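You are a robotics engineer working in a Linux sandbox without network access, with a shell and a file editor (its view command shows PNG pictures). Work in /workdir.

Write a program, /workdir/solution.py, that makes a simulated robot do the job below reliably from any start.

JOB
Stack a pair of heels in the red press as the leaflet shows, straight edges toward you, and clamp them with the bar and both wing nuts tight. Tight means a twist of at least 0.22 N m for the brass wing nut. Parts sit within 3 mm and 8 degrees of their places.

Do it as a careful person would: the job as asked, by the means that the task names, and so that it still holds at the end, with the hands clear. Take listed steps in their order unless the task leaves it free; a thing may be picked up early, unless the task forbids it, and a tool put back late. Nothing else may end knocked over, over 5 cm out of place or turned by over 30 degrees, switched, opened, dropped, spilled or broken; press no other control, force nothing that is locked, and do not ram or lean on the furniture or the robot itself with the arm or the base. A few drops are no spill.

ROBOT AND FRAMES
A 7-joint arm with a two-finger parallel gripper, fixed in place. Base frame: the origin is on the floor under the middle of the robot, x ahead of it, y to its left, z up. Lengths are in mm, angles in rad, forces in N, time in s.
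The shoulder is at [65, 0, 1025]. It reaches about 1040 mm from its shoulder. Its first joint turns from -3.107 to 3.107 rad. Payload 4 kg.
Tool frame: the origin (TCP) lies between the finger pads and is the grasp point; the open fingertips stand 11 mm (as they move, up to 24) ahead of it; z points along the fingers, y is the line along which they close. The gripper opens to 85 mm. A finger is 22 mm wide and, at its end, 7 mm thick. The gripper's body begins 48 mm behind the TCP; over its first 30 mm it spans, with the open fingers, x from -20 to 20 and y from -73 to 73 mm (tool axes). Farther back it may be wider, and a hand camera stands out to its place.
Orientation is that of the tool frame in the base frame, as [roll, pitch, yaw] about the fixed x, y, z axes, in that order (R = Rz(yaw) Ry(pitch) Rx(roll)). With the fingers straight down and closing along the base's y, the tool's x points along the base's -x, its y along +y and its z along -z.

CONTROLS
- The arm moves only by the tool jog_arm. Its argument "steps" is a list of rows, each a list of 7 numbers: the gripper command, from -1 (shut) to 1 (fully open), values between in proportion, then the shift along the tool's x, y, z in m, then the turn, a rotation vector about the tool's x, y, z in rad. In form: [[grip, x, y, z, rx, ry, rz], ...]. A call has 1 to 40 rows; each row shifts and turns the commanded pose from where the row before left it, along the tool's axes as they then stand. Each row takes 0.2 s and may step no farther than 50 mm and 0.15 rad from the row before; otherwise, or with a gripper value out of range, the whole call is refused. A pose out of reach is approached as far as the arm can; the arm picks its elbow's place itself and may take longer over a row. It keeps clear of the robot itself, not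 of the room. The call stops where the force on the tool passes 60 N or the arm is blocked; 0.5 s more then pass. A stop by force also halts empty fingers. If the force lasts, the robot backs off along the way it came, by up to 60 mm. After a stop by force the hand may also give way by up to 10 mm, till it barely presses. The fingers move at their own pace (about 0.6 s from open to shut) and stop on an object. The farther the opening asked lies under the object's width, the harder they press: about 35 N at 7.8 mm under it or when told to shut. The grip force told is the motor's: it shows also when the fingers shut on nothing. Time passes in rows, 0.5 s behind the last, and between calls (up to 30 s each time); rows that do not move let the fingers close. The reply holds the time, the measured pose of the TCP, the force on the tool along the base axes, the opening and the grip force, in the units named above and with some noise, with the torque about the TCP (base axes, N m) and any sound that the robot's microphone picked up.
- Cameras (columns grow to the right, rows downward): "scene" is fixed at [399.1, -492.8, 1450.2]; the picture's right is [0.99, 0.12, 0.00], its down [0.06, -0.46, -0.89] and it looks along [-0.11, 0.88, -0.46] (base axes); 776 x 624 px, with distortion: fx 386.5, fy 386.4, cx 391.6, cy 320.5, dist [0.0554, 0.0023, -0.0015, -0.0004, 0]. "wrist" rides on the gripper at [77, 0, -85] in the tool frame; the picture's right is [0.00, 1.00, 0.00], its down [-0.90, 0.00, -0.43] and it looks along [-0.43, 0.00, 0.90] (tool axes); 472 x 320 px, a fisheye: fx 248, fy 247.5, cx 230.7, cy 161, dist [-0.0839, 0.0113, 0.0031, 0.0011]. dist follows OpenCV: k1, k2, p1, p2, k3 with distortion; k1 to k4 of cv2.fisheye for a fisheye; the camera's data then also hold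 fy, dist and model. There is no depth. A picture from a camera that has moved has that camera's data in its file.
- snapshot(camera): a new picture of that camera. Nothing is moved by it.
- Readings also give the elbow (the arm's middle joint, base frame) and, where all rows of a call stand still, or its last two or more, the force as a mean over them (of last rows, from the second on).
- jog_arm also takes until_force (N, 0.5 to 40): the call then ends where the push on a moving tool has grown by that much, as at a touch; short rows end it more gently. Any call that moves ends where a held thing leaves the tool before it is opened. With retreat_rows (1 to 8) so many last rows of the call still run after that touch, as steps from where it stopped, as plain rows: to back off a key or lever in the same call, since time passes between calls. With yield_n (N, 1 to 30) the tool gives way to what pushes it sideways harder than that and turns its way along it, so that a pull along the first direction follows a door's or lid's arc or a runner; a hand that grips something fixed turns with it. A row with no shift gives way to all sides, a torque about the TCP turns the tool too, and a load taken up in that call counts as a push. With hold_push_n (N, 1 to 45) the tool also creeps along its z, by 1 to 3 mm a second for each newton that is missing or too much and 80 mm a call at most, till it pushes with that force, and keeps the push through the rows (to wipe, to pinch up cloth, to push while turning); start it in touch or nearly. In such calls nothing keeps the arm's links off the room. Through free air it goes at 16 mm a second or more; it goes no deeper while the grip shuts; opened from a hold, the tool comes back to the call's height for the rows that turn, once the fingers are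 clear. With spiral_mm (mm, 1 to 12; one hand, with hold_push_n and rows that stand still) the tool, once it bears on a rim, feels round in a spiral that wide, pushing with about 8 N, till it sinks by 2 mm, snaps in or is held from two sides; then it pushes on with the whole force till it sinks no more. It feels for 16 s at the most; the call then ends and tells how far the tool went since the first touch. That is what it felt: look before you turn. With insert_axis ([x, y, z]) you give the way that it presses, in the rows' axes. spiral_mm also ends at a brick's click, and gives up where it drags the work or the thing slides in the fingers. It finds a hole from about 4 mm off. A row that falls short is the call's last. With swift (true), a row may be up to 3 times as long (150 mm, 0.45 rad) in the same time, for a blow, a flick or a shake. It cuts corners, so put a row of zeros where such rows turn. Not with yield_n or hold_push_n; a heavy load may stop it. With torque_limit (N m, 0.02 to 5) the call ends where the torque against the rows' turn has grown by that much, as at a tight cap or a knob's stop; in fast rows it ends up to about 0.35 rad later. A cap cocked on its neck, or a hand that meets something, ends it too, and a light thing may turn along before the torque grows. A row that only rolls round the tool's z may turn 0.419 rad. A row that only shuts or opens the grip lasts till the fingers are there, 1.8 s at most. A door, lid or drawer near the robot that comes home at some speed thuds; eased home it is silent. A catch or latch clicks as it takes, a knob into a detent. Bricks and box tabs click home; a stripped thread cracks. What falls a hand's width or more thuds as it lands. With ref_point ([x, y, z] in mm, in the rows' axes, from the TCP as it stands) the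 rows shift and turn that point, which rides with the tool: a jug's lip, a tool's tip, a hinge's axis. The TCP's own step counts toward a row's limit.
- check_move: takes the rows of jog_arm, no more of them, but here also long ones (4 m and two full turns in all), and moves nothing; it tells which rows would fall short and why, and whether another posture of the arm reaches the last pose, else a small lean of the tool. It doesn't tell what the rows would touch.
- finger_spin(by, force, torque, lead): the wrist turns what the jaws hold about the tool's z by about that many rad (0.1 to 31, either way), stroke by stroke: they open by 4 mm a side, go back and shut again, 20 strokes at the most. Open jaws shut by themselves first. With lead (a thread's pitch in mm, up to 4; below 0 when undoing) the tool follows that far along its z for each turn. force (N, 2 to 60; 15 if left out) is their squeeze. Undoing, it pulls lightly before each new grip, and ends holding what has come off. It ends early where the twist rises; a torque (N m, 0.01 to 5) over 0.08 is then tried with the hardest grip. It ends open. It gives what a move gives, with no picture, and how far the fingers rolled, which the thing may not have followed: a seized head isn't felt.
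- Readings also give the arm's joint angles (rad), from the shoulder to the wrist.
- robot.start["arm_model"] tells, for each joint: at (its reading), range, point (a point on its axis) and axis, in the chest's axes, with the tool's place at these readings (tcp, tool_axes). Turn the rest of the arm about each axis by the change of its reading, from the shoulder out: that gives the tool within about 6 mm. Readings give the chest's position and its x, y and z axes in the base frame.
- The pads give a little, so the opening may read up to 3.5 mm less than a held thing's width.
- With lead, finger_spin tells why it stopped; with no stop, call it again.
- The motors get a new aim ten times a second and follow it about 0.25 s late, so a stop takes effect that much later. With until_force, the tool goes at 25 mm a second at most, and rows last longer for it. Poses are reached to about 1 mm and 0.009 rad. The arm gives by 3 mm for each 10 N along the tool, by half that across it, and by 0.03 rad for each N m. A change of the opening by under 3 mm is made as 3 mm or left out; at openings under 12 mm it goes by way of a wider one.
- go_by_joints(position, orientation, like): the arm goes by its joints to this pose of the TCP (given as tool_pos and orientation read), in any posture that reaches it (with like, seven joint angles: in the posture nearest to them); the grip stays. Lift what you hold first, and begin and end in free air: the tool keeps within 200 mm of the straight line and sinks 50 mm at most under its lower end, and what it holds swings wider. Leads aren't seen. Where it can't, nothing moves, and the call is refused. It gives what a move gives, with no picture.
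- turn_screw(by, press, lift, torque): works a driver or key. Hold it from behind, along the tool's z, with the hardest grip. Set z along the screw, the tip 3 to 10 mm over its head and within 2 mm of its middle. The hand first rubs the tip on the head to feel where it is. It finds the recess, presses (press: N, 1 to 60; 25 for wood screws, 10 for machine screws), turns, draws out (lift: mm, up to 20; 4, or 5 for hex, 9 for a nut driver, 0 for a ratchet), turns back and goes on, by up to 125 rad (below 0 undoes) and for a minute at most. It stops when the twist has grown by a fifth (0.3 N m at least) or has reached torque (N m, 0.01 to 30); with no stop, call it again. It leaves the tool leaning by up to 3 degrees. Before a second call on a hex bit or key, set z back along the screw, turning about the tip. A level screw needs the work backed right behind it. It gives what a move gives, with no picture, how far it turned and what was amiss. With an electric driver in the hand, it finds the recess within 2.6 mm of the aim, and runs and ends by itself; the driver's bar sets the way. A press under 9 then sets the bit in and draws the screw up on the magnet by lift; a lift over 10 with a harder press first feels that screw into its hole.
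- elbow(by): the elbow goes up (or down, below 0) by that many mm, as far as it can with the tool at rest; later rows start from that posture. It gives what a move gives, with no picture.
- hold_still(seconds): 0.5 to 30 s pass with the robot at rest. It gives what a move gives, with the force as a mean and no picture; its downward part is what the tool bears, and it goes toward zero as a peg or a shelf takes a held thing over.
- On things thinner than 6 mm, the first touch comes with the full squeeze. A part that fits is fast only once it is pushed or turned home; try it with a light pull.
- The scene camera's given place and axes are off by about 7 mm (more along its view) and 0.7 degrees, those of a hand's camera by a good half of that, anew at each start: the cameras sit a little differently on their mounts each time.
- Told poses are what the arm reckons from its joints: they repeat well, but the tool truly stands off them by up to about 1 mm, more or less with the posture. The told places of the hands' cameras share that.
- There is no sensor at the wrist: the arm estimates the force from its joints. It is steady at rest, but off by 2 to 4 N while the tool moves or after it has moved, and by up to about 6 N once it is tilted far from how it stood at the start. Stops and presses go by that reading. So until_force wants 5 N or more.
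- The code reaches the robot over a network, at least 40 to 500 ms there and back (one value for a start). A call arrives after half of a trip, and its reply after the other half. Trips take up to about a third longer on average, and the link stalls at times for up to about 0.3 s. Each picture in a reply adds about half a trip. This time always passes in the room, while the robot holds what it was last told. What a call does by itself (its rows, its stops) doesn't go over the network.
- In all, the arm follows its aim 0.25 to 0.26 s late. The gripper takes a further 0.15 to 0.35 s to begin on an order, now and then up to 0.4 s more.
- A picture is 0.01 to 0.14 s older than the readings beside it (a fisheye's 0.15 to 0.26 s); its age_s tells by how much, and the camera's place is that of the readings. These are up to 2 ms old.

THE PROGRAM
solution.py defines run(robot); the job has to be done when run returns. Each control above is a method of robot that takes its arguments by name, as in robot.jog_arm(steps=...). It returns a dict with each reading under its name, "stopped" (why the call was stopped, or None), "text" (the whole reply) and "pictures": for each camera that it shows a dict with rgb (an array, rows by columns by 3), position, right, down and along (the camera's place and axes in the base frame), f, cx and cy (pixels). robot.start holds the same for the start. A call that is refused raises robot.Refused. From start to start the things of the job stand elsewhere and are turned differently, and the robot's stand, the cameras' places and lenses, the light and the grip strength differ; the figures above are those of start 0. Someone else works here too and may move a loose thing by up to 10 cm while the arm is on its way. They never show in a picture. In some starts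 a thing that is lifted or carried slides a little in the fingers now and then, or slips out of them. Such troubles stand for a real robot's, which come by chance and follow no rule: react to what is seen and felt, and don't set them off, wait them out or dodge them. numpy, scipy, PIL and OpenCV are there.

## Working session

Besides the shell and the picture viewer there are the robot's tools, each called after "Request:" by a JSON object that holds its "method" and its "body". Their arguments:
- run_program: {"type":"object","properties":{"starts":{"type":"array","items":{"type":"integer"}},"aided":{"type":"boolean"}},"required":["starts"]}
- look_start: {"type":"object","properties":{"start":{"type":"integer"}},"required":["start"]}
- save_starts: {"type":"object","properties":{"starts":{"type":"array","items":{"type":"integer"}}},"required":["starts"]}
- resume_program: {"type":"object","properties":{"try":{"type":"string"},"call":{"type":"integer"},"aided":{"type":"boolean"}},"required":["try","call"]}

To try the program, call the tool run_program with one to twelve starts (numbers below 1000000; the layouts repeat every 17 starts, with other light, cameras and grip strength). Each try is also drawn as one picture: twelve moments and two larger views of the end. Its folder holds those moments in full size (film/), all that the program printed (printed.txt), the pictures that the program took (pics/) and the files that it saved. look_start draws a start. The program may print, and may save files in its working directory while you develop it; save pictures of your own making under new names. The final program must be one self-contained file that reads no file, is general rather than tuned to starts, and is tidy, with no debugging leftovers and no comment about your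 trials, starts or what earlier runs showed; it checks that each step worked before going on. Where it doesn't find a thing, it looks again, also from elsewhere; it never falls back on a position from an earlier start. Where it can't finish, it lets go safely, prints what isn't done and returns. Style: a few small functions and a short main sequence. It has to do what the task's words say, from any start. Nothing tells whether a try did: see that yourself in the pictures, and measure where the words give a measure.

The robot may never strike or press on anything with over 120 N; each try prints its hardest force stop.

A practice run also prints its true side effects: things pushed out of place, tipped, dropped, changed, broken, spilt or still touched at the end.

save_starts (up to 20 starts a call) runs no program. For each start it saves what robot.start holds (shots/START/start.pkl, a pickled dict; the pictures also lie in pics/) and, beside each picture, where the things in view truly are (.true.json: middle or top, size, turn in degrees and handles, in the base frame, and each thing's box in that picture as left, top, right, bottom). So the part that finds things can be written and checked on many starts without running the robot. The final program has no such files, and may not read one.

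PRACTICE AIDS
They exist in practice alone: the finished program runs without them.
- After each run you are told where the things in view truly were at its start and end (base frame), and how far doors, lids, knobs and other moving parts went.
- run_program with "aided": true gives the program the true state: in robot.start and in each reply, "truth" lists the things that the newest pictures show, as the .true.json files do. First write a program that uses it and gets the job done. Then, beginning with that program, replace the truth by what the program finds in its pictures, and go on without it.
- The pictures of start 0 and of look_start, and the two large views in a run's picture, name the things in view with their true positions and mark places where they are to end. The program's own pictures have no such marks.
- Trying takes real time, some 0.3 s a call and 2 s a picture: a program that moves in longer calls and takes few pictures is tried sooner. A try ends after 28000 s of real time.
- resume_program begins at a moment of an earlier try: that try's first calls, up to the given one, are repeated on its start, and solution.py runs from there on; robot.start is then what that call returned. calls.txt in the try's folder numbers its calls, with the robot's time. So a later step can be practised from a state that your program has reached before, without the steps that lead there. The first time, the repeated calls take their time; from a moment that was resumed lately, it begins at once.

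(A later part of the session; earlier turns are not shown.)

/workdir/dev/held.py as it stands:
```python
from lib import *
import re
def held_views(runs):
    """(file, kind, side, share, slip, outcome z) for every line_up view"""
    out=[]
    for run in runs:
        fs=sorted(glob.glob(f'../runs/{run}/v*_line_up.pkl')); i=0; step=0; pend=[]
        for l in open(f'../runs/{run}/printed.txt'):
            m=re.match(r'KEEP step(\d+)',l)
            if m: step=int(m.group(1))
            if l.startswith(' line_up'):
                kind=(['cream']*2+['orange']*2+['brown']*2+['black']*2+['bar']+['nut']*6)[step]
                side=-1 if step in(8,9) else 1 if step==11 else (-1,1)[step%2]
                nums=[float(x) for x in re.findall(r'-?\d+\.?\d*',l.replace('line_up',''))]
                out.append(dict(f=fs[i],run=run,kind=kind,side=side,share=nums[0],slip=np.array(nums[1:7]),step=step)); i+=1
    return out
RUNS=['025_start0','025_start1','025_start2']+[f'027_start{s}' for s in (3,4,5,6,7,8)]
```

```bash
cd /workdir/dev; cat src/g_handle.py
```

```text
# ---------------------------------------------------------------- taking and putting down

@dataclass
class Grasp:
    """A way to hold a part. The pads meet it round `at`, in the frame that the part rests on."""
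    at: tuple
    yaw: float
    width: float
    lean: float = 0.0
    height: float = 1.0      # of the fingers' lowest corner
    play: float = 10.0       # how much wider the jaws come down
    follow: float = 0.0      # the share of a lying nut's roll that the hand takes on
    doubt: float = 4.5       # how far the shut jaws may be off the width

    def tool(self, part, up=0.0):
        T = pose(ry=-self.follow * part.pose[2, 0]) @ downward(self.yaw, self.lean)
        T[:2, 3] = self.at - carry(T, [-np.clip(14 * self.lean, -7, 7), 0, fingertip(self.width) - 4])[:2]
        T[2, 3] = self.height + up - carry(T, hand_points(self.width))[:, 2].min()
        return part.place @ T


BY_WING_TIPS = Grasp((0, -7), PI / 2, 38, height=-0.5, play=7, follow=0.55)
BY_HUB = Grasp((0, 0), 0, 2 * HUB, height=2.5)


def square_grasp(kind, yaw):
    """The grasp with which a lift or the bar goes into the press."""
    if kind == "bar":
        return Grasp((-9 * np.cos(yaw), 0), yaw, 34, height=2)
    return Grasp((0, (LAYERS[kind] - 25) / 2), yaw, LAYERS[kind] + 29)


def wanted_grasps(part, side):
    """The grasps that get a part on its way to one side of the press."""
    if part.kind == "nut":
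        return [BY_WING_TIPS] if part.on_its_side else [BY_HUB, replace(BY_HUB, yaw=PI)]
    yaws = (0, PI) if part.kind == "bar" else [PI * (side > 0)]
    return [replace(square_grasp(part.kind, yaw), play=play) for play in (10, 6) for yaw in yaws]


def any_grasps(part):
    """All the grasps that will do to move a part, the surest first."""
    if part.kind == "bar":
        grasps = [Grasp((0, 0), 0, 34, height=2)]
    elif part.kind == "nut" and part.on_its_side:
        grasps = [replace(BY_WING_TIPS, at=(0, -4.5)), Grasp((0, 0), 0, 20, doubt=12)]
    elif part.kind == "nut":
        grasps = [BY_HUB, Grasp((0, 0), PI / 2, 38, height=6)]
    else:
        radius = LAYERS[part.kind]
        corner = np.hypot(0.936 * radius, 29)
        grasps = [square_grasp(part.kind, 0), Grasp((0, -2), PI / 2, 2 * radius)]
        for side in (-1, 1):
            way = np.array([side * 0.936 * radius, -29]) / corner
            grasps += [Grasp([0, 2] + way * (corner - radius) / 2, np.arctan2(way[0], -way[1]), corner + radius)]
    return [replace(grasp, yaw=grasp.yaw + turn, lean=lean, play=play)
            for lean, play, grasp, turn in product((0, 0.3, -0.3, 0.55, 0.8, 1.0), (10, 5), grasps, (0, PI))]


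def workable(bench, grasp, part, but, margin, spare=0.0):
    """Whether the arm reaches a grasp, the hand finds room there, and it has not failed before."""
    T = grasp.tool(part)
    points = [carry(raised(T, up), hand_points(grasp.width + grasp.play)) for up in (0, 12)]
    return (in_reach(T, spare) and in_reach(raised(T, 110), spare) and bench.room(np.vstack(points), but) > margin
            and not any(np.all(abs(T - miss) < [0.22, 0.22, 0.22, 5]) for miss in bench.misses))


def look_again(hand, bench, part):
    """Fits a part anew from close by; false if it is not there."""
    seen = bench.refit(hand.look(), part)
    note("near", part.kind, seen.share, six(inv(part.pose) @ seen.pose))
    if seen.share > 0.4:
        part.pose = seen.pose
    return seen.share > 0.4


def close_in(hand, bench, part, grasp):
    """Comes down over a part, looking at it on the way; false if things no longer lie as planned."""
    hand.opening = grasp.width + grasp.play
    travel(hand, bench, raised(grasp.tool(part), 105))
    view = hand.look()
    bench.loose.remove(part)
    for seen in sorted([*bench.sight(view), bench.refit(view, part)], key=lambda seen: seen.share):
        if seen.share > (0.5 if apart(seen.place, part.place) < 20 else 0.7):
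            bench.add(seen)
    same = [seen for seen in bench.loose if seen.kind == part.kind and apart(seen.place, part.place) < 20
            and seen.on_its_side == part.on_its_side]
    if not same:
        note("not there", part.kind)
        if len(bench.loose + bench.placed) < len(STOCK):
            survey(hand, bench)
        return False
    turn = wrap(heading(same[0].place) - heading(part.place))
    either_way = part.kind in ("bar", "nut") and not part.on_its_side
    part.pose = same[0].pose @ pose(rz=PI * (either_way and abs(turn) > PI / 2))
    bench.loose[bench.loose.index(same[0])] = part
    if not workable(bench, grasp, part, part, 1.0):
        note("not workable", part.kind, six(inv(bench.frame) @ part.pose))
        return False
    travel(hand, bench, raised(grasp.tool(part), 105))
    hand.go(grasp.tool(part, 30))
    return look_again(hand, bench, part)


def take(hand, bench, part, grasp):
    """Picks a part up; false if it has to be planned anew."""
    if not close_in(hand, bench, part, grasp):
        return False
    goal, roll = grasp.tool(part), part.pose[2, 0]
    hand.go(grasp.tool(part, 20))
    touched = hand.feel(grasp.tool(part, -14 * bench.bears(part)), pace=3)
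    level = carry(inv(part.place) @ hand.pose, hand_points(hand.gap))[:, 2].min() + 0.3 if touched else 0.0
    if level > 4:
        note("missed", part.kind, level, six(inv(bench.frame) @ goal))
        bench.misses.append(goal)
    else:
        hand.go(grasp.tool(part, level))
    if level > 4 or grasp.follow and not (look_again(hand, bench, part) and abs(part.pose[2, 0] - roll) < 0.17):
        note("backing off")
        hand.go(grasp.tool(part, 30))
        return False
    hand.grip(0)
    note("took", part.kind, "level", level, "gap", hand.gap, grasp.width, "at", six(inv(bench.frame) @ part.pose).round(), hand.reply["t"])
    bench.loose.remove(part)
    if abs(hand.gap - grasp.width) > grasp.doubt:
        bench.misses.append(goal)
        hand.grip(grasp.width + grasp.play)
        raise Trouble(f"the {part.kind} part is not in the fingers")
    hand.load, hand.taken_at = Part(part.kind, inv(hand.pose) @ raised(part.pose, level)), hand.pose
    hand.load.pose[1, 3] = (inv(goal) @ part.pose)[1, 3]
    return True


def let_go(hand, by=12):
    """Opens the jaws by so much and rises; gives the part as it was left."""
    part = Part(hand.load.kind, hand.pose @ hand.load.pose)
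    hand.load = None
    hand.grip(hand.gap + by)
    hand.go(raised(hand.aim, 45))
    return part


def touch_down(hand, goal):
    """Lowers the load till it bears; it may have slid in the fingers, but not by much."""
    hand.feel(raised(goal, -10), force=5)
    if hand.pose[2, 3] > goal[2, 3] + 8:
        raise Trouble(f"something lies where the {hand.load.kind} part was to go")


def put_down(hand, bench, goal):
    travel(hand, bench, raised(goal, 20))
    touch_down(hand, goal)
    bench.loose.append(let_go(hand))


def free_places(bench, near):
    """Places on the bench, the nearest to a pose first."""
    xs, ys = np.arange(-240, 241, 30), np.arange(-170, 111, 35)
    return sorted((bench.frame @ pose(x, y) for x, y in product(xs, ys)), key=lambda place: apart(place, near))


def shift(hand, bench, part, wanted):
    """Moves a part to where the wanted grasp can be had; false if it cannot be taken."""
    here = part.place
    grasps = product((4, 1.5), any_grasps(part))
    for grasp in (grasp for margin, grasp in grasps if workable(bench, grasp, part, part, margin)):
        for place, turn in product(free_places(bench, here), sorted(np.arange(-PI, PI, PI / 6), key=abs)):
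            moved = Part(part.kind, pose(*place[:3, 3], rz=heading(here) + turn) @ inv(here) @ part.pose)
            if (bench.room(moved.corners, part) > 25 and workable(bench, grasp, moved, part, 6, 0.1)
                    and all(workable(bench, wanted, lying, part, 9, 0.3) for lying in postures(moved))):
                note("shift", part.kind, "yaw", grasp.yaw, "w", grasp.width, "lean", grasp.lean, bench.local(here)[:2], bench.local(place)[:2], turn)
                if take(hand, bench, part, grasp):
                    put_down(hand, bench, moved.place @ inv(part.place) @ hand.taken_at)
                return True
    return False


def nudge(hand, bench, part):
    """Pushes a part that cannot be taken out into the open with the shut fingers; false if there is no way."""
    middle, ways = np.r_[part.middle[:2], max(part.corners[:, 2].min(), bench.frame[2, 3])], []
    for yaw, turn, up in product(np.arange(0, 2 * PI, PI / 8), (PI / 2, -PI / 2, 0, PI), (2, 14)):
        way = np.array([np.cos(yaw), np.sin(yaw), 0])
        behind = middle + way * (((part.corners - middle) @ way).min() - 14)
        start, end = (pose(*behind + way * s + [0, 0, up + fingertip(0)]) @ downward(yaw + turn) for s in (0, 55))
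        fingers = np.vstack([carry(pose(*way * s) @ start, hand_points(0)) for s in range(0, 56, 11)])
        swept = np.vstack([part.corners + way * s + [0, 0, 4] for s in range(9, 46, 9)])
        if (middle[2] + up < part.corners[:, 2].max() - 3 and in_reach(start) and in_reach(end)
                and np.all(abs(bench.local(end)[:2] - [0, -25]) < [300, 150])
                and bench.room(fingers, part) > 1.5 and bench.room(swept, part) > -2):
            ways.append((bench.room(part.corners + way * 45 + [0, 0, 4], part) - up, start, end))
    if not ways:
        return False
    _, start, end = max(ways, key=lambda way: way[0])
    note("nudge", part.kind, six(inv(bench.frame) @ part.pose), six(inv(bench.frame) @ start), bench.local(end))
    hand.opening = 0
    travel(hand, bench, raised(start, 25))
    if not hand.feel(start, pace=3):
        hand.feel(end, force=10, pace=4)
    survey(hand, bench)
    return True


def fetch(hand, bench, kind, side):
    """Takes a part of a kind with a wanted grasp, moving it first if need be. Fallen parts go first."""
    bench.fallen &= {kind}
    for _ in range(10):
        parts = sorted((part for part in bench.loose if part.kind == kind),
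                       key=lambda part: (bench.bears(part), part.on_its_side, apart(part.pose, bench.frame)))
        parts = [part for part in parts if not bench.bears(part)] or parts
        plan = next(((part, grasp) for part in parts for grasp in wanted_grasps(part, side)
                     if bench.bears(part) and workable(bench, grasp, part, part, 2.5)), None)
        if plan and take(hand, bench, *plan):
            return
        if not (plan or any(shift(hand, bench, part, wanted_grasps(part, side)[0]) for part in parts)
                or any(nudge(hand, bench, part) for part in parts)):
            break
    raise Trouble(f"no {kind} part was found that can be taken")


# ---------------------------------------------------------------- into the press

def see_plate(view, bench, side):
    """The press's pose by one end of its plate."""
    edges = PLATE_EDGES.where(side * PLATE_EDGES.points[:, 0] > 20)
    press, share = refine(view, edges, bench.press, [2, 2, 1, 0.002, 0.002, 0.005])
    if share < 0.4:
        raise Trouble("the press is not seen well")
    return press


def see_load(hand, view):
    """Fits the load anew: it may have slid in the fingers, and rubber squashes between them."""
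    load, edges = hand.load, MODELS[hand.load.kind].edges
    if load.kind != "nut":
        x, y, _ = carry(load.pose, edges.points).T
        edges = edges.where((x > -45) & ((abs(x) > 15) | (abs(y) < 12)))
        edges = replace(edges, points=edges.points * [1, min(1, hand.gap / square_grasp(load.kind, 0).width), 1])
    T, share = refine(view, edges, hand.pose @ load.pose, [3, 1, 0.7, 0.02, 0.03, 0.05])
    slid = max((refine(view, edges, hand.pose @ pose(x, 0, z) @ load.pose, [4, 1, 3, 0.02, 0.05, 0.05])
                for x in range(-9, 10, 3) for z in (0, 4)), key=lambda found: found[1])
    note(" load", share, slid[1], six(inv(hand.pose @ load.pose) @ T)[:3], six(inv(hand.pose @ load.pose) @ slid[0]))
    T, share = slid if slid[1] > share + 0.2 else (T, share)
    if share < 0.45:
        raise Trouble(f"the {load.kind} part is not seen well in the fingers")
    return inv(hand.pose) @ T


def line_up(hand, bench, seat, height):
    """Brings the load right over its seat (press frame) by looking at both; gives the seat's pose."""
    held, target, lag = hand.load.pose, bench.press @ seat, np.zeros(2)
    travel(hand, bench, raised(target, height + 18 - seat[2, 3]) @ inv(held))
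    for clearance in (14, 6, 6, 6, 6):
        goal = pose(*lag) @ raised(target, height + clearance - seat[2, 3]) @ inv(held)
        hand.go(raised(goal, 4), goal)
        view, lag = hand.look(), (goal - hand.pose)[:2, 3]
        target = see_plate(view, bench, np.sign(bench.local(view.pose)[0])) @ seat
        held = see_load(hand, view)
        off = inv(target) @ hand.pose @ held
        note(" line_up", "off", six(off), "lag", lag)
        if clearance < 10 and np.hypot(*off[:2, 3]) < 0.6 and abs(heading(off)) < 0.015:
            break
    hand.load.pose = held
    return target


def turned_to(hand, seat, side):
    """A seat, half a turn round if need be, in which the load has the camera standing out to one side."""
    return seat @ pose(rz=PI * round(heading(downward(PI * (side > 0)) @ hand.load.pose) / PI))


def fell_home(bench, kind, seat):
    """Whether a part that left the fingers has landed on its seat."""
    for part in bench.loose:
        off = inv(bench.press @ seat) @ part.pose
        square = off[2, 2] > 0.99 and abs(off[0, 1]) < 0.08 and (kind == "bar" or off[0, 0] > 0)
        if part.kind == kind and square and np.hypot(*off[:2, 3]) < 2.5 and -5 < off[2, 3] < 3:
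            bench.loose.remove(part)
            bench.placed.append(part)
            return True
    return False


def stack(hand, bench, kind, side):
    """Slides a lift down its two pins, or the bar down the studs."""
    seat, top = pose(side * HEEL_X, 0, [*LAYERS, "bar"].index(kind) * LIFT), PIN_TOP
    if kind == "bar":
        seat[0, 3], top = 0, STUD_TOP
    if fell_home(bench, kind, seat):
        return
    fetch(hand, bench, kind, side)
    for _ in range(2):
        target = line_up(hand, bench, turned_to(hand, seat, side), top)
        hand.feel(raised(hand.aim, seat[2, 3] - top - 14), force=10)
        if (inv(target) @ hand.pose @ hand.load.pose)[2, 3] > top - seat[2, 3] - 4:
            hand.follow([hand.aim] * 2, hold_push_n=10, spiral_mm=4)
            note("spiral")
        off = inv(target) @ hand.pose @ hand.load.pose
        note("down", kind, side, six(off), hand.reply["wrist_force"], hand.reply["t"])
        if abs(off[2, 3]) < 4.5:
            bench.placed.append(let_go(hand))
            return
    raise Trouble(f"the {kind} part did not slide down to its seat")
```

```bash
cd /workdir/dev; cat src/h_nuts.py src/i_main.py; ls /workdir/runs | tail -40
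```

```text
# ---------------------------------------------------------------- the wing nuts

BAR_TOP, PITCH = len(LAYERS) * LIFT + BAR, 1.25
TIGHT = 1.05        # N m as read: the 0.22 asked for, on top of the reading's error and the rub of the bar
TIP_UP = 1.2        # the hand's lean when it sets a nut on its foot


def stand_up(hand, bench):
    """Tips the hand over and sets a nut, held by its wing tips, on its foot."""
    for place, yaw in product(free_places(bench, bench.frame @ pose(y=-140)), (0, PI)):
        T = downward(heading(bench.frame) + yaw, TIP_UP)
        T[:3, 3] = place[:3, 3] - (T @ hand.load.pose)[:3, 3] + [0, 0, 3]
        if (in_reach(T) and in_reach(raised(T, 110)) and abs(posture(T)[4]) < 1.8
                and bench.room(carry(T, hand_points(60))) > 20):
            break
    else:
        raise Trouble("there is no room to stand a nut up")
    over = raised(T, 125 - bench.local(T)[2])
    level = pose(*over[:3, 3]) @ downward(heading(T))
    travel(hand, bench, level)
    hand.go(over, raised(T, 15))
    touch_down(hand, T)
    note("stand", bench.local(place)[:2], yaw, six(inv(place) @ hand.pose @ hand.load.pose), hand.reply["t"])
    foot = (hand.pose @ hand.load.pose)[:2, 3]
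    bench.loose.append(Part("nut", pose(*foot, place[2, 3], rz=heading(let_go(hand, 18).place))))
    hand.go(over, level)


def wind(hand, axis, by, step, **options):
    """Turns the hand clockwise about an upright axis; tells why it stopped short, if it did."""
    count, axis = int(abs(by) / step) + 1, pose(*axis[:3, 3])
    return hand.follow([axis @ pose(rz=-by * (i + 1) / count) @ inv(axis) @ hand.aim for i in range(count)], **options)


def over_stud(press, side, yaw, up=0.0):
    """The tool pose in which the pads lie round the hub of a nut on a stud."""
    return pose(*carry(press, [side * STUD_X, 0, BAR_TOP + 3 + fingertip(2 * HUB) + up])) @ downward(yaw)


def see_nut(hand, bench, side):
    """Looks at a stud; gives the press's pose and that of the nut in the press frame, or None for no nut."""
    hand.opening = 60
    travel(hand, bench, over_stud(bench.press, side, heading(bench.press) + PI * (side > 0), 35))
    view = hand.look()
    press = see_plate(view, bench, side)
    guesses = [press @ pose(side * STUD_X, 0, BAR_TOP + z, rz=turn) for z in (1, 5) for turn in np.arange(0, PI, PI / 10)]
    nut = fits(view, "nut", guesses, lambda guess: [0.3, 0.3, 3, 0, 0, 0.2])[0]
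    note("nut", side, nut.share, six(inv(press) @ nut.pose), hand.reply["t"])
    return press, inv(press) @ nut.pose if nut.share > 0.55 else None


def grip_nut(hand, press, side, nut):
    """Grips a nut that sits on its stud."""
    if nut is None:
        raise Trouble("no nut is seen on the stud")
    yaw = min(heading(press @ nut) + np.array([0, PI]), key=lambda yaw: abs(posture(over_stud(press, side, yaw))[6]))
    hand.opening = 48
    hand.go(over_stud(press, side, yaw, 30))
    if hand.feel(over_stud(press, side, yaw), force=12, pace=5):
        raise Trouble("the fingers did not come down beside the nut")
    hand.grip(0)


def fetch_upright(hand, bench, side):
    """Takes a nut by its hub, standing it on its foot first if it lies on its side."""
    for _ in range(4):
        fetch(hand, bench, "nut", side)
        if not Part("nut", hand.pose @ hand.load.pose).on_its_side:
            return
        stand_up(hand, bench)
    raise Trouble("no nut stays on its foot")


def thread_catches(hand, stud):
    """Turns the held nut on a stud under a light push, and pulls to see whether the thread holds it."""
    hand.feel(raised(hand.aim, -16), pace=1)
    note("touch", six(inv(stud) @ hand.pose @ hand.load.pose), hand.reply["joint angles"])
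    wind(hand, stud, np.clip(hand.reply["joint angles"][6] + 2.6, 0.5, 2), 0.14, hold_push_n=10, torque_limit=0.6)
    note("wound", six(inv(stud) @ hand.pose @ hand.load.pose), hand.reply["wrist_force"], hand.reply["stopped"])
    height = hand.pose[2, 3]
    hand.feel(raised(hand.aim, 20), force=10, pace=1)
    note("pulled", hand.pose[2, 3] - height, hand.reply["wrist_force"], (hand.reply["stopped"] or "")[:50])
    return hand.pose[2, 3] < height + 3


def start_nut(hand, bench, side):
    """Gets a nut onto the thread of a stud. After a trouble one may be sitting there already."""
    seat = pose(side * STUD_X, 0, BAR_TOP)
    press, nut = see_nut(hand, bench, side) if "nut" in bench.fallen else (bench.press, None)
    if nut is None:
        fetch_upright(hand, bench, side)
        stud = line_up(hand, bench, turned_to(hand, seat, side), STUD_TOP)
    else:
        grip_nut(hand, press, side, nut)
        stud, hand.load, hand.taken_at = press @ seat, Part("nut", inv(hand.pose) @ press @ nut), hand.pose
        bench.loose = [part for part in bench.loose if apart(part.place, stud) > 30]
    for _ in range(3):
        if thread_catches(hand, stud):
            bench.placed.append(let_go(hand, 30))
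            return
        stud = line_up(hand, bench, turned_to(hand, seat, side), STUD_TOP)
        wind(hand, stud, hand.reply["joint angles"][6] - 1.5, 0.14)
    raise Trouble("the nut's thread did not catch")


def turn_nut(hand, press, side, by, stride, **options):
    """Turns the gripped nut, feeling the twist after each stride, and lets go; true once it is tight."""
    tight = False; log=[]
    while by > 0.05 and not tight:
        if posture(hand.aim)[6] < 0.2 - PI / 2:
            hand.grip(48)
            hand.go(over_stud(press, side, heading(hand.pose)))
            wind(hand, hand.aim, -PI, 0.41)
            hand.grip(0)
        if not 12 < hand.gap < 30:
            raise Trouble("the nut is not between the fingers")
        turn = min(by, stride, posture(hand.aim)[6] + PI / 2)
        wind(hand, hand.aim, turn, 0.3, **options)
        by -= turn
        pried_open = hand.gap > 25      # the wings force the jaws apart: a weak grip gives no more twist
        tight = hand.reply["torque"][2] > (TIGHT / 2 if pried_open else TIGHT)
        log.append(f'{hand.reply["torque"][2]:.2f}/{hand.gap:.0f}')
    note(" turned", by, hand.reply["finger_force"], *log[-16:])
    hand.grip(48)
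    hand.go(raised(hand.aim, 40))
    return tight


def run_down(hand, bench, side):
    """Spins a nut down till it all but touches the bar."""
    for _ in range(4):
        press, nut = see_nut(hand, bench, side)
        if nut is not None and nut[2, 3] < BAR_TOP + 0.7:
            return
        grip_nut(hand, press, side, nut)
        by = (nut[2, 3] - BAR_TOP + 0.4) / PITCH * 2 * PI
        if turn_nut(hand, press, side, by, PI, torque_limit=0.6) and nut[2, 3] < BAR_TOP + 2:
            return
    raise Trouble("the nut does not run down")


def tighten(hand, bench, side):
    press, nut = see_nut(hand, bench, side)
    grip_nut(hand, press, side, nut)
    tight = turn_nut(hand, press, side, 6 * PI, 0.12)
    _, nut = see_nut(hand, bench, side)
    if not tight or nut is None or nut[2, 3] > BAR_TOP + 2:
        raise Trouble("the nut does not come tight on the bar")


# ---------------------------------------------------------------- the job

SIDES = (-1, 1)
STEPS = ([(stack, kind, side) for kind in LAYERS for side in SIDES] + [(stack, "bar", -1)]
         + [(step, side) for side in SIDES for step in (start_nut, run_down)] + [(tighten, side) for side in SIDES])


def clear_hand(hand, bench):
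    """Puts back what is still in the fingers and gets the hand out of the way."""
    hand.follow([hand.aim] * 3)
    if hand.load and hand.gap > 2 and not hand.feel(raised(hand.aim, 30), force=20, pace=3):
        travel(hand, bench, raised(hand.taken_at, 20))
        hand.feel(raised(hand.taken_at, -10), force=5)
    hand.load = None
    hand.grip(max(hand.gap + 10, 30))
    withdraw(hand, bench)


def insist(step, hand, bench, *details):
    """Does a step; after a trouble it frees the hand, looks over the bench anew and tries again."""
    for troubles in range(8):
        try:
            if troubles:
                clear_hand(hand, bench)
                survey(hand, bench)
            elif abs(hand.reply["joint angles"][2]) > 0.6:
                withdraw(hand, bench)
            return step(hand, bench, *details)
        except (Trouble, hand.robot.Refused) as trouble:
            print(f"{step.__name__} {details}: {trouble}")
            bench.fallen = {details[0] if step is stack else "nut"}
            keep(f"trouble{ncalls()}", hand, bench)
    clear_hand(hand, bench)
    raise Trouble("a step failed again and again")


def run(robot):
    hand, to_do = Hand(counted(robot)), list(STEPS)
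    try:
        bench = Bench(calibrate(hand, find_press(hand)))
        insist(survey, hand, bench)
        note([(p.kind, *bench.local(p.place)[:2].round().astype(int).tolist()) for p in bench.loose])
        while to_do:
            keep(f"step{len(STEPS) - len(to_do)}", hand, bench)
            insist(to_do[0][0], hand, bench, *to_do[0][1:])
            to_do.pop(0)
        withdraw(hand, bench)
        print("Done: both heels are stacked and clamped.")
    except (Trouble, robot.Refused) as trouble:
        print(f"Stopped, as {trouble}. Not done:", [(step.__name__, *details) for step, *details in to_do])
019_start0
020_start0
021_start0
022_start0
023_start0
024_start0
025_start0
025_start1
025_start2
026_start1
027_start3
027_start4
027_start5
027_start6
027_start7
027_start8
028_start5
029_start5
030_start8
031_start10
031_start11
031_start12
031_start13
031_start14
031_start15
031_start16
031_start9
032_start11
033_start15
034_start11
035_start11
036_start16
037_start1
037_start11
037_start14
037_start15
037_start4
037_start5
037_start8
037_start9
```

```bash
cd /workdir/runs; tail -60 037_start8/notes.txt; echo; cat 037_start8/printed.txt | tail -40; ls 037_start8 | tail -50; cat /workdir/dev/lib.py /workdir/dev/sheet.py /workdir/dev/t16.py /workdir/dev/t22.py /workdir/dev/e26.py
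```

```text
KEEP step8 274 469.5
near bar 0.92 [-0.39  0.1  -0.06  0.    0.   -0.  ]
took bar level -0.24 gap 34.0 34 at [-162. -182.   -0.    0.    0.   -0.] 494.1
 load 0.77 0.77 [ 0.6   0.34 -0.15] [ 0.56  0.33 -0.58 -0.04 -0.26 -0.06]
 line_up off [ 1.34  0.11 33.88 -0.02 -0.45 -0.53] lag [0.45 0.63]
 load 0.69 0.72 [-0.23  0.57 -0.08] [-9.03  0.51 -0.69 -0.1  -0.05 -0.22]
 line_up off [-0.96  0.46 26.18 -0.24 -0.04 -0.11] lag [-0.17  0.67]
 load 0.65 0.73 [-0.51  0.3  -0.01] [ 0.54  0.2  -0.97 -0.12  0.11 -0.23]
 line_up off [-0.65 -0.63 25.71 -0.2   0.15 -0.14] lag [0.15 0.09]
 load 0.73 0.78 [ 0.8   0.52 -0.07] [-9.63  0.49 -0.56 -0.07 -0.18 -0.17]
 line_up off [ 1.2  -0.23 25.35 -0.21  0.11 -0.09] lag [0.47 0.2 ]
 load 0.77 0.77 [ 0.85  0.67 -0.14] [ 0.82  0.67 -0.41 -0.15 -0.56 -0.17]
 line_up off [ 0.21 -0.08 25.91 -0.26 -0.04 -0.15] lag [0.49 0.35]
down bar -1 [ 0.11  0.42  0.19 -0.26 -0.5  -0.15] [0.0, -1.3, -2.5] 515.3
KEEP step9 307 517.6
shift nut yaw 3.14 w 20 lean 0 [-68.66 -76.85] [-120. -100.] 1.05
near nut 0.83 [ 0.39  0.4  -0.23  0.15  0.28  1.11]
took nut level -1.5 gap 19.6 20 at [-76. -84.   9.  90.  -3. 138.] 533.4
not there nut
shift nut yaw 4.71 w 38 lean -0.3 [ 106.93 -142.89] [210. -30.] -2.62
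not workable nut [ 116.18 -142.29    7.44   88.46   10.28  -83.04]
shift nut yaw 0 w 20 lean -0.3 [ 106.26 -143.55] [210. -30.] -1.57
near nut 0.93 [-0.06  0.21  0.08  0.15 -0.11  0.28]
took nut level -0.85 gap 19.6 20 at [ 116. -141.    9.   90.    1.  -79.] 631.9
KEEP trouble370 370 635.1
nut -1 0.1 [-96.    -0.02  48.19   0.     0.    82.87] 715.7
near nut 0.94 [-0.44  0.14 -0.44  1.08  0.5  -1.39]
near nut 0.83 [-0.03  0.15  0.33  0.19  0.41 -0.8 ]
took nut level 0.06 gap 38.0 38 at [  95. -134.    7.   90.  -20.  -56.] 733.4
stand [180.  40.] 0 [  0.24   0.46   1.86  20.96  -2.56 -81.52] 745.5
near nut 0.87 [ 0.16  0.33 -0.02  0.    0.    0.27]
took nut level -0.28 gap 16.7 17.0 at [183.  40.  -0.   0.   0. -86.] 768.1
 load 0.79 0.83 [ 1.02  0.56 -0.38] [ 2.45  0.48 -2.19  0.15 -0.67 -0.07]
 line_up off [ 1.2   0.58 21.19  0.28  0.3  -0.02] lag [ 0.25 -0.07]
 load 0.78 0.86 [ 1.01  0.36 -0.21] [ 1.89  0.34 -1.26  0.3  -0.49 -0.54]
 line_up off [-0.32  0.47 13.47  0.1  -0.47 -0.44] lag [-0.2  -0.63]
touch [-0.22  0.17  7.47  0.1  -0.47 -0.44] [0.778, 0.646, 0.475, 1.78, -0.374, 0.819, 1.452]
wound [  -0.17    0.13    5.28   -0.24   -0.71 -114.64] [-5.0, -0.9, 8.4] None
pulled 0.0 [-2.8, -0.3, 0.4] stopped in row 9: the force on the tool changed by
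KEEP step10 450 791.4
nut -1 0.86 [-95.8    0.09  50.42   0.     0.    79.84] 806.2
 turned 0.0 19.3 -0.05/17 0.04/17 -0.10/17 -0.12/16 0.03/16 0.08/16 0.07/16 -0.07/16 0.12/16 0.04/16 -0.04/16 -0.08/16
nut -1 0.88 [-95.94   0.05  43.75   0.     0.   120.44] 938.3
KEEP step11 520 938.3
nut 1 0.15 [ 96.     0.08  48.55   0.     0.   106.34] 947.4
KEEP trouble523 523 947.4
nut 1 0.12 [ 96.03  -0.03  47.65   0.     0.   109.68] 1019.5
KEEP trouble561 561 1019.5
nut 1 0.11 [ 96.03  -0.1   47.17   0.     0.   109.87] 1092.3
KEEP trouble599 599 1092.3
nut 1 0.13 [95.92  0.14 50.13  0.    0.   86.  ] 1163.8
KEEP trouble637 637 1163.8
nut 1 0.12 [ 95.96   0.    46.27   0.     0.   106.78] 1236.9
KEEP trouble675 675 1236.9
nut 1 0.11 [ 95.98  -0.02  49.95   0.     0.   106.38] 1310.9
KEEP trouble713 713 1310.9
nut 1 0.12 [ 95.95   0.02  50.29   0.     0.   106.53] 1387.9
KEEP trouble751 751 1387.9
nut 1 0.1 [96.    0.11 48.02  0.    0.   86.11] 1461.4
KEEP trouble789 789 1461.4

stack ('cream', 1): the arm did not get there (stopped in row 8: the held thing left the tool; the commanded pose is now the measured one)
  call 76
not there nut
not workable nut [ 116.18 -142.29    7.44   88.46   10.28  -83.04]
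start_nut (-1,): the arm did not get there (stopped in row 13: the held thing left the tool; the commanded pose is now the measured one)
  call 370
 turned 0.0 19.3 -0.05/17 0.04/17 -0.10/17 -0.12/16 0.03/16 0.08/16 0.07/16 -0.07/16 0.12/16 0.04/16 -0.04/16 -0.08/16
start_nut (1,): no nut part was found that can be taken
  call 523
start_nut (1,): no nut part was found that can be taken
  call 561
start_nut (1,): no nut part was found that can be taken
  call 599
start_nut (1,): no nut part was found that can be taken
  call 637
start_nut (1,): no nut part was found that can be taken
  call 675
start_nut (1,): no nut part was found that can be taken
  call 713
start_nut (1,): no nut part was found that can be taken
  call 751
start_nut (1,): no nut part was found that can be taken
  call 789
Stopped, as a step failed again and again. Not done: [('start_nut', 1), ('run_down', 1), ('tighten', -1), ('tighten', 1)]
v128_survey.pkl
v129_survey.pkl
v130_survey.pkl
v131_survey.pkl
v132_survey.pkl
v133_see_nut.pkl
v134_survey.pkl
v135_survey.pkl
v136_survey.pkl
v137_survey.pkl
v138_survey.pkl
v139_survey.pkl
v140_survey.pkl
v141_survey.pkl
v142_survey.pkl
v143_survey.pkl
v144_see_nut.pkl
v145_survey.pkl
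v146_survey.pkl
v147_survey.pkl
v148_survey.pkl
v149_survey.pkl
v150_survey.pkl
v151_survey.pkl
v152_survey.pkl
v153_survey.pkl
v154_survey.pkl
v155_see_nut.pkl
v156_survey.pkl
v157_survey.pkl
v158_survey.pkl
v159_survey.pkl
v160_survey.pkl
v161_survey.pkl
v162_survey.pkl
v163_survey.pkl
v164_survey.pkl
v165_survey.pkl
v166_see_nut.pkl
v167_survey.pkl
v168_survey.pkl
v169_survey.pkl
v170_survey.pkl
v171_survey.pkl
v172_survey.pkl
v173_survey.pkl
v174_survey.pkl
v175_survey.pkl
v176_survey.pkl
v177_see_nut.pkl
import glob, pickle, os, sys
_d=os.path.dirname(os.path.abspath(__file__))
for _f in sorted(glob.glob(_d+'/src/*.py')): exec(compile(open(_f).read(),_f,'exec'))
from vis import load, save, grid
np.set_printoptions(precision=2,suppress=True,linewidth=170)
def six(T): return np.r_[T[:3,3],np.degrees(Rotation.from_matrix(T[:3,:3]).as_euler('xyz'))]
def overlay(view,items,s=3,box=None):
    im=cv2.resize(view.lens['rgb'],None,fx=s,fy=s,interpolation=cv2.INTER_CUBIC)
    for e,T,col in items:
        for u,v in e.seen(view,T)[1]: cv2.circle(im,(int((u+.5)*s*16-8),int((v+.5)*s*16-8)),14,col,-1,cv2.LINE_AA,4)
    if box: im=im[box[1]*s:box[3]*s,box[0]*s:box[2]*s]
    return im
import json
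def views(d,who='*'):
    return [pickle.load(open(f,'rb')) for f in sorted(glob.glob(f'{d}/v*_{who}.pkl'))]
def truth(s):
    return json.load(open(sorted(glob.glob(f'{_d}/../shots/{s%17}/pics/*scene*.true.json'))[0]))
def note(*a): print(*a)
from lib import *
d=sys.argv[1]; fs=[]
for a in sys.argv[2:]: fs+=sorted(glob.glob(f'../runs/{d}/v{a}*.pkl'))
ims=[]
for f in fs:
    im=cv2.resize(load(f)['pic']['rgb'],None,fx=1.5,fy=1.5,interpolation=cv2.INTER_CUBIC)
    cv2.putText(im,os.path.basename(f)[:-4],(5,20),0,.6,(255,255,0),2); ims.append(im)
save('/tmp/a.png',grid(ims,2))
from lib import *
# crop round a local point: run:view:x:y
ims=[]
for a in sys.argv[1:]:
    run,n,x,y=a.split(':'); d=pickle.load(open(f'../runs/{run}/state_step0.pkl','rb')); b=Bench(d['press'])
    f=glob.glob(f'../runs/{run}/v{n}*.pkl')[0]; v=load(f); view=View(v['pic'],v['offset'],v['mount'])
    u,w=view.project(carry(b.frame,[float(x),float(y),8])).astype(int)
    im=cv2.getRectSubPix(v['pic']['rgb'],(110,90),(float(u),float(w)))
    im=cv2.resize(im,None,fx=3.2,fy=3.2,interpolation=cv2.INTER_CUBIC)
    cv2.putText(im,run[-1]+os.path.basename(f)[:-4],(5,20),0,.6,(255,255,0),2); ims.append(im)
save('/tmp/a.png',grid(ims,4))
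from t21 import *
import lib
from held import RUNS
class Done(Exception): pass
def stop(*a,**k): raise Done()
lib.take=stop; lib.travel=stop; lib.note=lambda *a:None
class H: pass
rng=np.random.default_rng(int(sys.argv[2])); kindsel=sys.argv[1]; N=int(sys.argv[3])
im=np.full((600,900,3),255,np.uint8); px=lambda x,y:(int(x+500),int(350-y)); tot={}
for run in RUNS:
    d=pickle.load(open(f'../runs/{run}/state_step0.pkl','rb')); b=Bench(d['press'])
    for f in sorted(glob.glob(f'../runs/{run}/v*_survey.pkl'))[1:3]:
        v=load(f); b.see_leaflets(View(v['pic'],v['offset'],v['mount']))
    allp=[Part(*p) for p in d['loose']]
    keep=[p for p in allp if {'cream':True,'nut':p.kind=='nut','bar':p.kind in('nut','bar')}[kindsel]]
    if kindsel!='cream':
        b.placed=[Part(k,b.press@pose(s*HEEL_X,0,8*i)) for i,k in enumerate(LAYERS) for s in (-1,1)]+([Part('bar',b.press@pose(z=32))] if kindsel=='nut' else [])
    n=0; t=time.time()
    while n<N:
        old=rng.choice([p for p in keep if p.kind==kindsel]); b.loose=[p for p in keep if p is not old]
        r=rng.uniform(30,110); a=rng.uniform(0,7); x,y=b.local(old.place)[:2]+[r*np.cos(a),r*np.sin(a)]
        place=b.frame@pose(x,y,rz=rng.uniform(-PI,PI))
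        part=Part(kindsel,lying_at(place)[rng.integers(3)] if kindsel=='nut' else place)
        if not(-440<x<340 and -205<y<320) or b.room(np.vstack([part.corners,part.middle])+[0,0,2])<2 or any(distance(o.corners,part.corners)<1 for o in b.loose): continue
        b.loose.append(part); n+=1; res='none'
        try:
            w=wanted_grasps(part,1)
            if any(workable(b,g,part,part,2.5) for g in w): res='direct'
            else:
                res='shift'; shift(H(),b,part,w[0]); res='nudge'; nudge(H(),b,part); res='none'
        except Done: pass
        tot[res]=tot.get(res,0)+1
        cv2.circle(im,px(x,y),4,{'direct':(0,200,0),'shift':(0,0,255),'nudge':(255,160,0),'none':(255,0,0)}[res],-1)
        if res in('none','nudge'): print(run,res,round(x),round(y),round(np.degrees(heading(inv(b.frame)@place))),'r',round(np.hypot(*(place[:2,3]-SHOULDER[:2]))))
cv2.rectangle(im,px(-125,50),px(125,-50),(0,0,0)); cv2.rectangle(im,px(-210,370),px(210,180),(0,0,0)); cv2.rectangle(im,px(-700,370),px(-335,180),(0,0,0))
print(tot); save(f'/tmp/mc_{kindsel}.png',im)

def run(robot):
    hand,bench=restore(robot,'031_start16/state_step13')
    for step,*d in STEPS[13:]+[(tighten,-1),(tighten,1)]:
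        insist(step,hand,bench,*d)
    withdraw(hand,bench)
```

```bash
cd /workdir/runs; ls 037_start8 | head -75 | tr '\n' ' '; echo; sed -n '/^30[7-9] /,/^372 /p' 037_start8/log.txt | cut -c1-230; grep -n -A14 -i "truly\|side effect" 037_start8/*.txt | head -60
```

```text
calls.txt film film.png log.txt notes.txt pics printed.txt solution.py state_step0.pkl state_step1.pkl state_step10.pkl state_step11.pkl state_step2.pkl state_step3.pkl state_step4.pkl state_step5.pkl state_step6.pkl state_step7.pkl state_step8.pkl state_step9.pkl state_trouble370.pkl state_trouble523.pkl state_trouble561.pkl state_trouble599.pkl state_trouble637.pkl state_trouble675.pkl state_trouble713.pkl state_trouble751.pkl state_trouble76.pkl state_trouble789.pkl v001_find_press.pkl v002_calibrate.pkl v003_calibrate.pkl v004_calibrate.pkl v005_calibrate.pkl v006_calibrate.pkl v007_calibrate.pkl v008_calibrate.pkl v009_calibrate.pkl v010_survey.pkl v011_survey.pkl v012_survey.pkl v013_survey.pkl v014_close_in.pkl v015_look_again.pkl v016_line_up.pkl v017_line_up.pkl v018_close_in.pkl v019_look_again.pkl v020_survey.pkl v021_survey.pkl v022_survey.pkl v023_survey.pkl v024_close_in.pkl v025_look_again.pkl v026_close_in.pkl v027_look_again.pkl v028_line_up.pkl v029_line_up.pkl v030_close_in.pkl v031_look_again.pkl v032_line_up.pkl v033_line_up.pkl v034_close_in.pkl v035_look_again.pkl v036_close_in.pkl v037_look_again.pkl v038_line_up.pkl v039_line_up.pkl v040_close_in.pkl v041_look_again.pkl v042_line_up.pkl v043_line_up.pkl v044_line_up.pkl v045_close_in.pkl 
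307 517.6 complete<go jog n2 d[0.1, -0.2, -45.0] {} [468.4, 114.1, 855.4] F[-0.2, -1.6, -0.1] T[0.28, 0.1, 0.05] g46.8/0.1  []
308 521.5 complete<go jog n14 d[-7.2, -96.3, -17.0] {} [390.6, 172.7, 871.3] F[-0.3, -1.9, 0.6] T[0.27, 0.09, 0.08] g24.8/0.0  []
309 522.5 look<_lk jog n2 d[0.0, -0.0, 0.0] {} [391.1, 172.5, 871.1] F[0.0, -1.9, 0.7] T[0.28, 0.11, 0.1] g24.8/0.1  ['mean force: [0.06, -1.91, 0.63]']
311 525.3 complete<go jog n3 d[0.8, 0.2, -0.3] {} [392.0, 174.1, 872.1] F[-0.3, -2.0, 0.4] T[0.35, 0.06, 0.12] g24.8/0.0  []
312 526.3 complete<go jog n2 d[0.0, 0.0, 75.0] {} [392.8, 174.4, 796.7] F[0.3, -1.5, 0.5] T[0.31, 0.21, 0.04] g24.8/0.1  []
313 527.4 look<_lk jog n2 d[0.0, 0.0, 0.0] {} [392.4, 174.1, 796.9] F[0.2, -1.3, 0.3] T[0.23, 0.17, -0.05] g24.8/0.1  ['mean force: [0.2, -1.3, 0.33]']
315 528.5 complete<go jog n1 d[0.4, -0.2, 9.6] {} [391.8, 174.2, 787.1] F[-0.1, -1.4, 0.5] T[0.34, 0.1, 0.2] g24.8/0.1  []
316 531.3 feel<take jog n12 d[-0.0, 0.0, 34.0] {'until_force': 6} [392.8, 174.9, 764.2] F[-0.4, -1.3, 1.0] T[0.08, -0.03, 0.04] g24.5/0.1 stopped in row 11: the force on the tool changed by as much as was asked; the commanded po [
317 532.2 complete<go jog n1 d[-0.8, 0.3, -1.5] {} [392.3, 173.9, 765.4] F[-0.1, -1.4, -0.9] T[0.23, 0.1, 0.12] g24.8/0.1  []
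318 533.4 grip<take jog n1 d[-0.0, 0.0, 0.0] {} [392.0, 173.8, 765.3] F[-0.2, -1.7, -0.7] T[0.27, 0.11, 0.14] g19.6/20.0  ['mean force: [-0.18, -1.56, -0.68]']
319 537.4 complete<travel jog n16 d[54.8, -7.0, -18.4] {} [367.8, 223.9, 783.9] F[0.9, -0.5, 0.0] T[-0.04, 0.26, -0.1] g19.3/20.2  []
320 540.4 feel<touch_down jog n16 d[-0.1, -0.0, 30.0] {'until_force': 5} [368.6, 223.4, 766.9] F[0.2, -1.2, 1.2] T[0.23, 0.1, 0.04] g19.3/19.4 stopped in row 11: the force on the tool changed by as much as was asked; the commanded
321 541.6 grip<let_go jog n1 d[0.0, 0.0, 0.0] {} [368.7, 223.4, 766.8] F[0.3, -1.3, 0.9] T[0.25, 0.11, 0.05] g30.8/0.0  ['mean force: [0.28, -1.25, 1.03]']
322 542.6 complete<go jog n2 d[0.0, 0.1, -45.0] {} [367.4, 223.2, 812.4] F[-1.4, -0.9, -0.6] T[0.07, -0.09, -0.08] g30.8/0.1  []
323 547.1 complete<go jog n19 d[7.0, 0.1, -58.1] {} [374.6, 226.1, 870.4] F[0.2, -1.0, 0.1] T[0.23, 0.06, 0.07] g44.8/0.0  ['heard: thud']
324 548.1 look<_lk jog n2 d[0.0, 0.0, -0.0] {} [374.6, 225.9, 870.2] F[0.2, -1.1, 0.1] T[0.24, 0.06, 0.07] g44.8/0.0  ['mean force: [0.15, -1.02, 0.03]']
326 553.7 complete<go jog n12 d[-44.2, -68.9, -135.7] {} [320.5, 294.3, 1002.1] F[0.3, -1.9, 0.5] T[0.35, 0.21, -0.05] g84.8/0.0  []
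327 555.5 look<_lk jog n2 d[-0.0, 0.0, 0.0] {} [320.4, 294.3, 1002.1] F[0.2, -1.9, 0.5] T[0.37, 0.2, -0.04] g84.8/0.0  ['mean force: [0.24, -2.0, 0.43]']
329 558.9 complete<go jog n7 d[186.2, -0.0, 37.7] {} [509.7, 293.7, 1001.9] F[0.0, -0.2, -0.5] T[0.02, -0.01, -0.07] g84.8/0.0  []
330 559.9 look<_lk jog n2 d[-0.0, 0.0, 0.0] {} [509.6, 293.7, 1003.2] F[0.2, -0.8, -0.8] T[0.07, 0.05, -0.04] g84.8/0.0  ['mean force: [0.09, -0.76, -0.8]']
332 564.4 complete<go jog n12 d[-0.0, 360.0, 0.0] {} [508.5, -66.6, 1001.5] F[0.9, -0.7, -1.5] T[0.17, 0.24, 0.01] g84.8/0.1  []
333 565.5 look<_lk jog n2 d[0.0, 0.0, 0.0] {} [508.6, -66.2, 1002.2] F[0.6, -0.7, -2.0] T[0.09, 0.15, -0.03] g84.8/0.1  ['mean force: [0.67, -0.62, -1.93]']
335 569.0 complete<go jog n7 d[-186.2, 0.0, -37.7] {} [319.0, -66.0, 1001.9] F[0.5, -1.8, 0.7] T[0.27, 0.22, -0.01] g84.8/0.1  []
336 570.0 look<_lk jog n2 d[0.0, 0.0, 0.0] {} [319.3, -65.9, 1001.6] F[0.5, -1.9, 0.3] T[0.27, 0.26, -0.05] g84.8/0.0  ['mean force: [0.48, -1.85, 0.4]']
338 573.6 complete<go jog n7 d[-78.4, -170.0, -15.9] {} [239.3, 103.7, 1001.3] F[0.8, -1.2, 0.1] T[0.18, 0.2, -0.09] g84.8/0.1  []
339 574.6 look<_lk jog n2 d[0.0, 0.0, 0.0] {} [239.3, 103.7, 1001.4] F[0.8, -1.2, 0.2] T[0.18, 0.21, -0.07] g84.8/0.1  ['mean force: [0.83, -1.18, 0.22]']
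341 578.6 complete<go jog n10 d[29.4, 310.0, 6.0] {} [269.3, -206.8, 1001.3] F[1.3, -1.0, -1.4] T[0.13, 0.34, -0.06] g84.8/0.0  []
342 579.7 look<_lk jog n2 d[0.0, 0.0, 0.0] {} [269.1, -206.5, 1001.3] F[1.4, -0.4, -0.8] T[0.05, 0.39, -0.1] g84.8/0.0  ['mean force: [1.32, -0.38, -0.89]']
344 584.1 complete<go jog n12 d[333.2, 0.0, 67.5] {} [609.7, -206.8, 1001.4] F[-0.8, -1.7, 1.2] T[0.11, 0.04, -0.04] g84.8/0.1  []
345 585.2 look<_lk jog n2 d[0.0, 0.0, 0.0] {} [609.2, -206.3, 1001.7] F[-0.7, -1.4, 1.0] T[0.19, 0.11, -0.08] g84.8/0.1  ['mean force: [-0.76, -1.36, 0.93]']
347 589.5 complete<go jog n13 d[-78.4, -310.0, -15.9] {} [529.4, 104.1, 1002.4] F[-1.1, -2.1, 1.0] T[0.4, 0.06, 0.12] g84.8/0.1  []
348 590.5 look<_lk jog n2 d[0.0, 0.0, 0.0] {} [529.3, 103.6, 1002.4] F[-1.1, -2.0, 0.9] T[0.3, 0.04, 0.15] g84.8/0.1  ['mean force: [-1.12, -2.02, 0.92]']
350 594.9 complete<go jog n13 d[78.4, -280.0, 15.9] {} [610.0, 384.6, 1002.7] F[1.1, -1.0, -0.3] T[0.08, 0.34, 0.04] g84.8/0.1  []
351 596.0 look<_lk jog n2 d[0.0, 0.0, 0.0] {} [610.0, 383.8, 1003.8] F[1.2, -1.1, -0.1] T[0.18, 0.24, 0.06] g84.8/0.1  ['mean force: [1.11, -1.16, -0.01]']
353 600.3 complete<go jog n12 d[-294.0, -80.0, -59.6] {} [309.3, 463.5, 1003.1] F[-0.3, -2.3, -0.8] T[0.4, 0.15, 0.07] g84.8/0.2  []
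354 601.4 look<_lk jog n2 d[0.0, 0.0, 0.0] {} [309.6, 463.8, 1003.0] F[-0.5, -2.5, -0.4] T[0.48, 0.09, 0.09] g84.8/0.0  ['mean force: [-0.39, -2.47, -0.46]']
356 611.0 complete<go jog n29 d[457.3, 134.3, 61.8] {} [322.7, -0.7, 871.1] F[0.3, -0.8, 0.6] T[-0.03, 0.28, -0.02] g48.1/0.0  []
357 612.0 look<_lk jog n2 d[0.0, 0.0, 0.0] {} [322.2, -0.7, 871.5] F[0.4, -0.7, 0.5] T[-0.02, 0.26, 0.08] g48.1/0.1  ['mean force: [0.26, -0.71, 0.46]']
359 620.0 complete<go jog n20 d[3.5, 1.9, -0.5] {} [326.0, -1.8, 871.6] F[-0.2, -0.5, 0.6] T[-0.03, 0.01, 0.15] g30.1/0.0  []
360 621.1 look<_lk jog n2 d[-0.0, 0.0, 0.0] {} [326.3, -1.9, 871.8] F[-0.3, -0.7, 0.6] T[-0.02, -0.01, 0.14] g30.1/0.1  ['mean force: [-0.34, -0.68, 0.59]']
362 623.9 complete<go jog n3 d[0.2, 0.3, -1.2] {} [327.4, -2.4, 873.2] F[0.0, -0.7, 0.8] T[-0.12, 0.06, -0.11] g30.1/0.1  []
363 624.9 complete<go jog n2 d[22.2, -0.0, 71.7] {} [327.0, -1.6, 797.9] F[-0.2, -0.5, 0.4] T[0.01, -0.1, 0.1] g30.1/0.0  []
364 625.9 look<_lk jog n2 d[-0.0, -0.0, 0.0] {} [327.3, -1.8, 798.4] F[0.0, -0.5, 0.5] T[-0.02, -0.05, 0.08] g30.1/0.1  ['mean force: [0.0, -0.51, 0.46]']
366 627.1 complete<go jog n1 d[3.0, -0.1, 9.3] {} [327.4, -1.8, 788.0] F[0.2, -1.0, 0.9] T[0.12, -0.13, 0.02] g30.1/0.2  []
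367 629.8 feel<take jog n12 d[10.0, 0.0, 32.5] {'until_force': 6} [327.2, -1.8, 765.8] F[-0.3, -1.8, 0.8] T[0.18, -0.07, -0.25] g30.1/0.1 stopped in row 10: the force on the tool changed by as much as was asked; the commanded po [
368 630.6 complete<go jog n1 d[-0.2, -0.1, -2.0] {} [327.4, -1.7, 767.9] F[-0.1, -1.1, -1.3] T[0.02, 0.01, -0.08] g30.1/0.1  []
369 631.9 grip<take jog n1 d[0.0, 0.0, 0.0] {} [327.4, -1.5, 767.9] F[0.0, -1.1, -1.4] T[0.02, 0.05, -0.07] g19.6/19.6  ['mean force: [0.0, -1.11, -1.17]']
370 635.1 complete<travel jog n28 d[108.7, -97.8, -33.8] {} [328.1, -1.2, 805.7] F[-0.9, -0.7, -0.3] T[-0.01, -0.11, 0.08] g0.0/16.0 stopped in row 13: the held thing left the tool; the commanded pose is now the measured on []
371 636.3 clear_hand<insist jog n3 d[-0.0, 0.0, 0.0] {} [328.0, -1.1, 805.8] F[-0.9, -0.6, -0.2] T[-0.02, -0.09, 0.09] g0.0/15.8  ['mean force: [-0.97, -0.63, -0.18]']
372 637.8 grip<clear_hand jog n1 d[-0.0, 0.0, 0.0] {} [328.0, -1.1, 805.8] F[-1.0, -0.7, -0.2] T[-0.03, -0.1, 0.11] g30.1/0.1  ['mean force: [-0.96, -0.64, -0.18]']
```

```bash
cd /workdir/runs; ls 037_start8/film; grep -c . 037_start8/calls.txt; sed -n '315,326p' 037_start8/calls.txt | cut -c1-250; grep -n thud 0*/log.txt | cut -c1-200; cd ../dev; ls ../runs/037_start8 | grep -E '^v0(6|7|8)' | tr '\n' ' '
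```

```text
00_0s.png
01_52s.png
02_92s.png
03_154s.png
04_218s.png
05_360s.png
06_492s.png
07_729s.png
08_854s.png
09_1051s.png
10_1236s.png
11_1474s.png
794
315 528.5 s jog_arm
316 531.3 s jog_arm
317 532.2 s jog_arm
318 533.4 s jog_arm
319 537.4 s jog_arm
320 540.4 s jog_arm
321 541.6 s jog_arm
322 542.6 s jog_arm
323 547.1 s jog_arm
324 548.1 s jog_arm
325 548.3 s snapshot
326 553.7 s jog_arm
037_start8/log.txt:258:323 547.1 complete<go jog n19 d[7.0, 0.1, -58.1] {} [374.6, 226.1, 870.4] F[0.2, -1.0, 0.1] T[0.23, 0.06, 0.07] g44.8/0.0  ['heard: thud']
v060_line_up.pkl v061_line_up.pkl v062_line_up.pkl v063_line_up.pkl v064_close_in.pkl v065_look_again.pkl v066_close_in.pkl v067_survey.pkl v068_survey.pkl v069_survey.pkl v070_survey.pkl v071_survey.pkl v072_survey.pkl v073_survey.pkl v074_survey.pkl v075_survey.pkl v076_survey.pkl v077_close_in.pkl v078_close_in.pkl v079_look_again.pkl v080_survey.pkl v081_survey.pkl v082_survey.pkl v083_survey.pkl v084_survey.pkl v085_survey.pkl v086_survey.pkl v087_survey.pkl v088_survey.pkl v089_survey.pkl 
```

```bash
cd /workdir/dev; python3 sheet.py 037_start8 064 065 066 067
```

```text
(no output)
```

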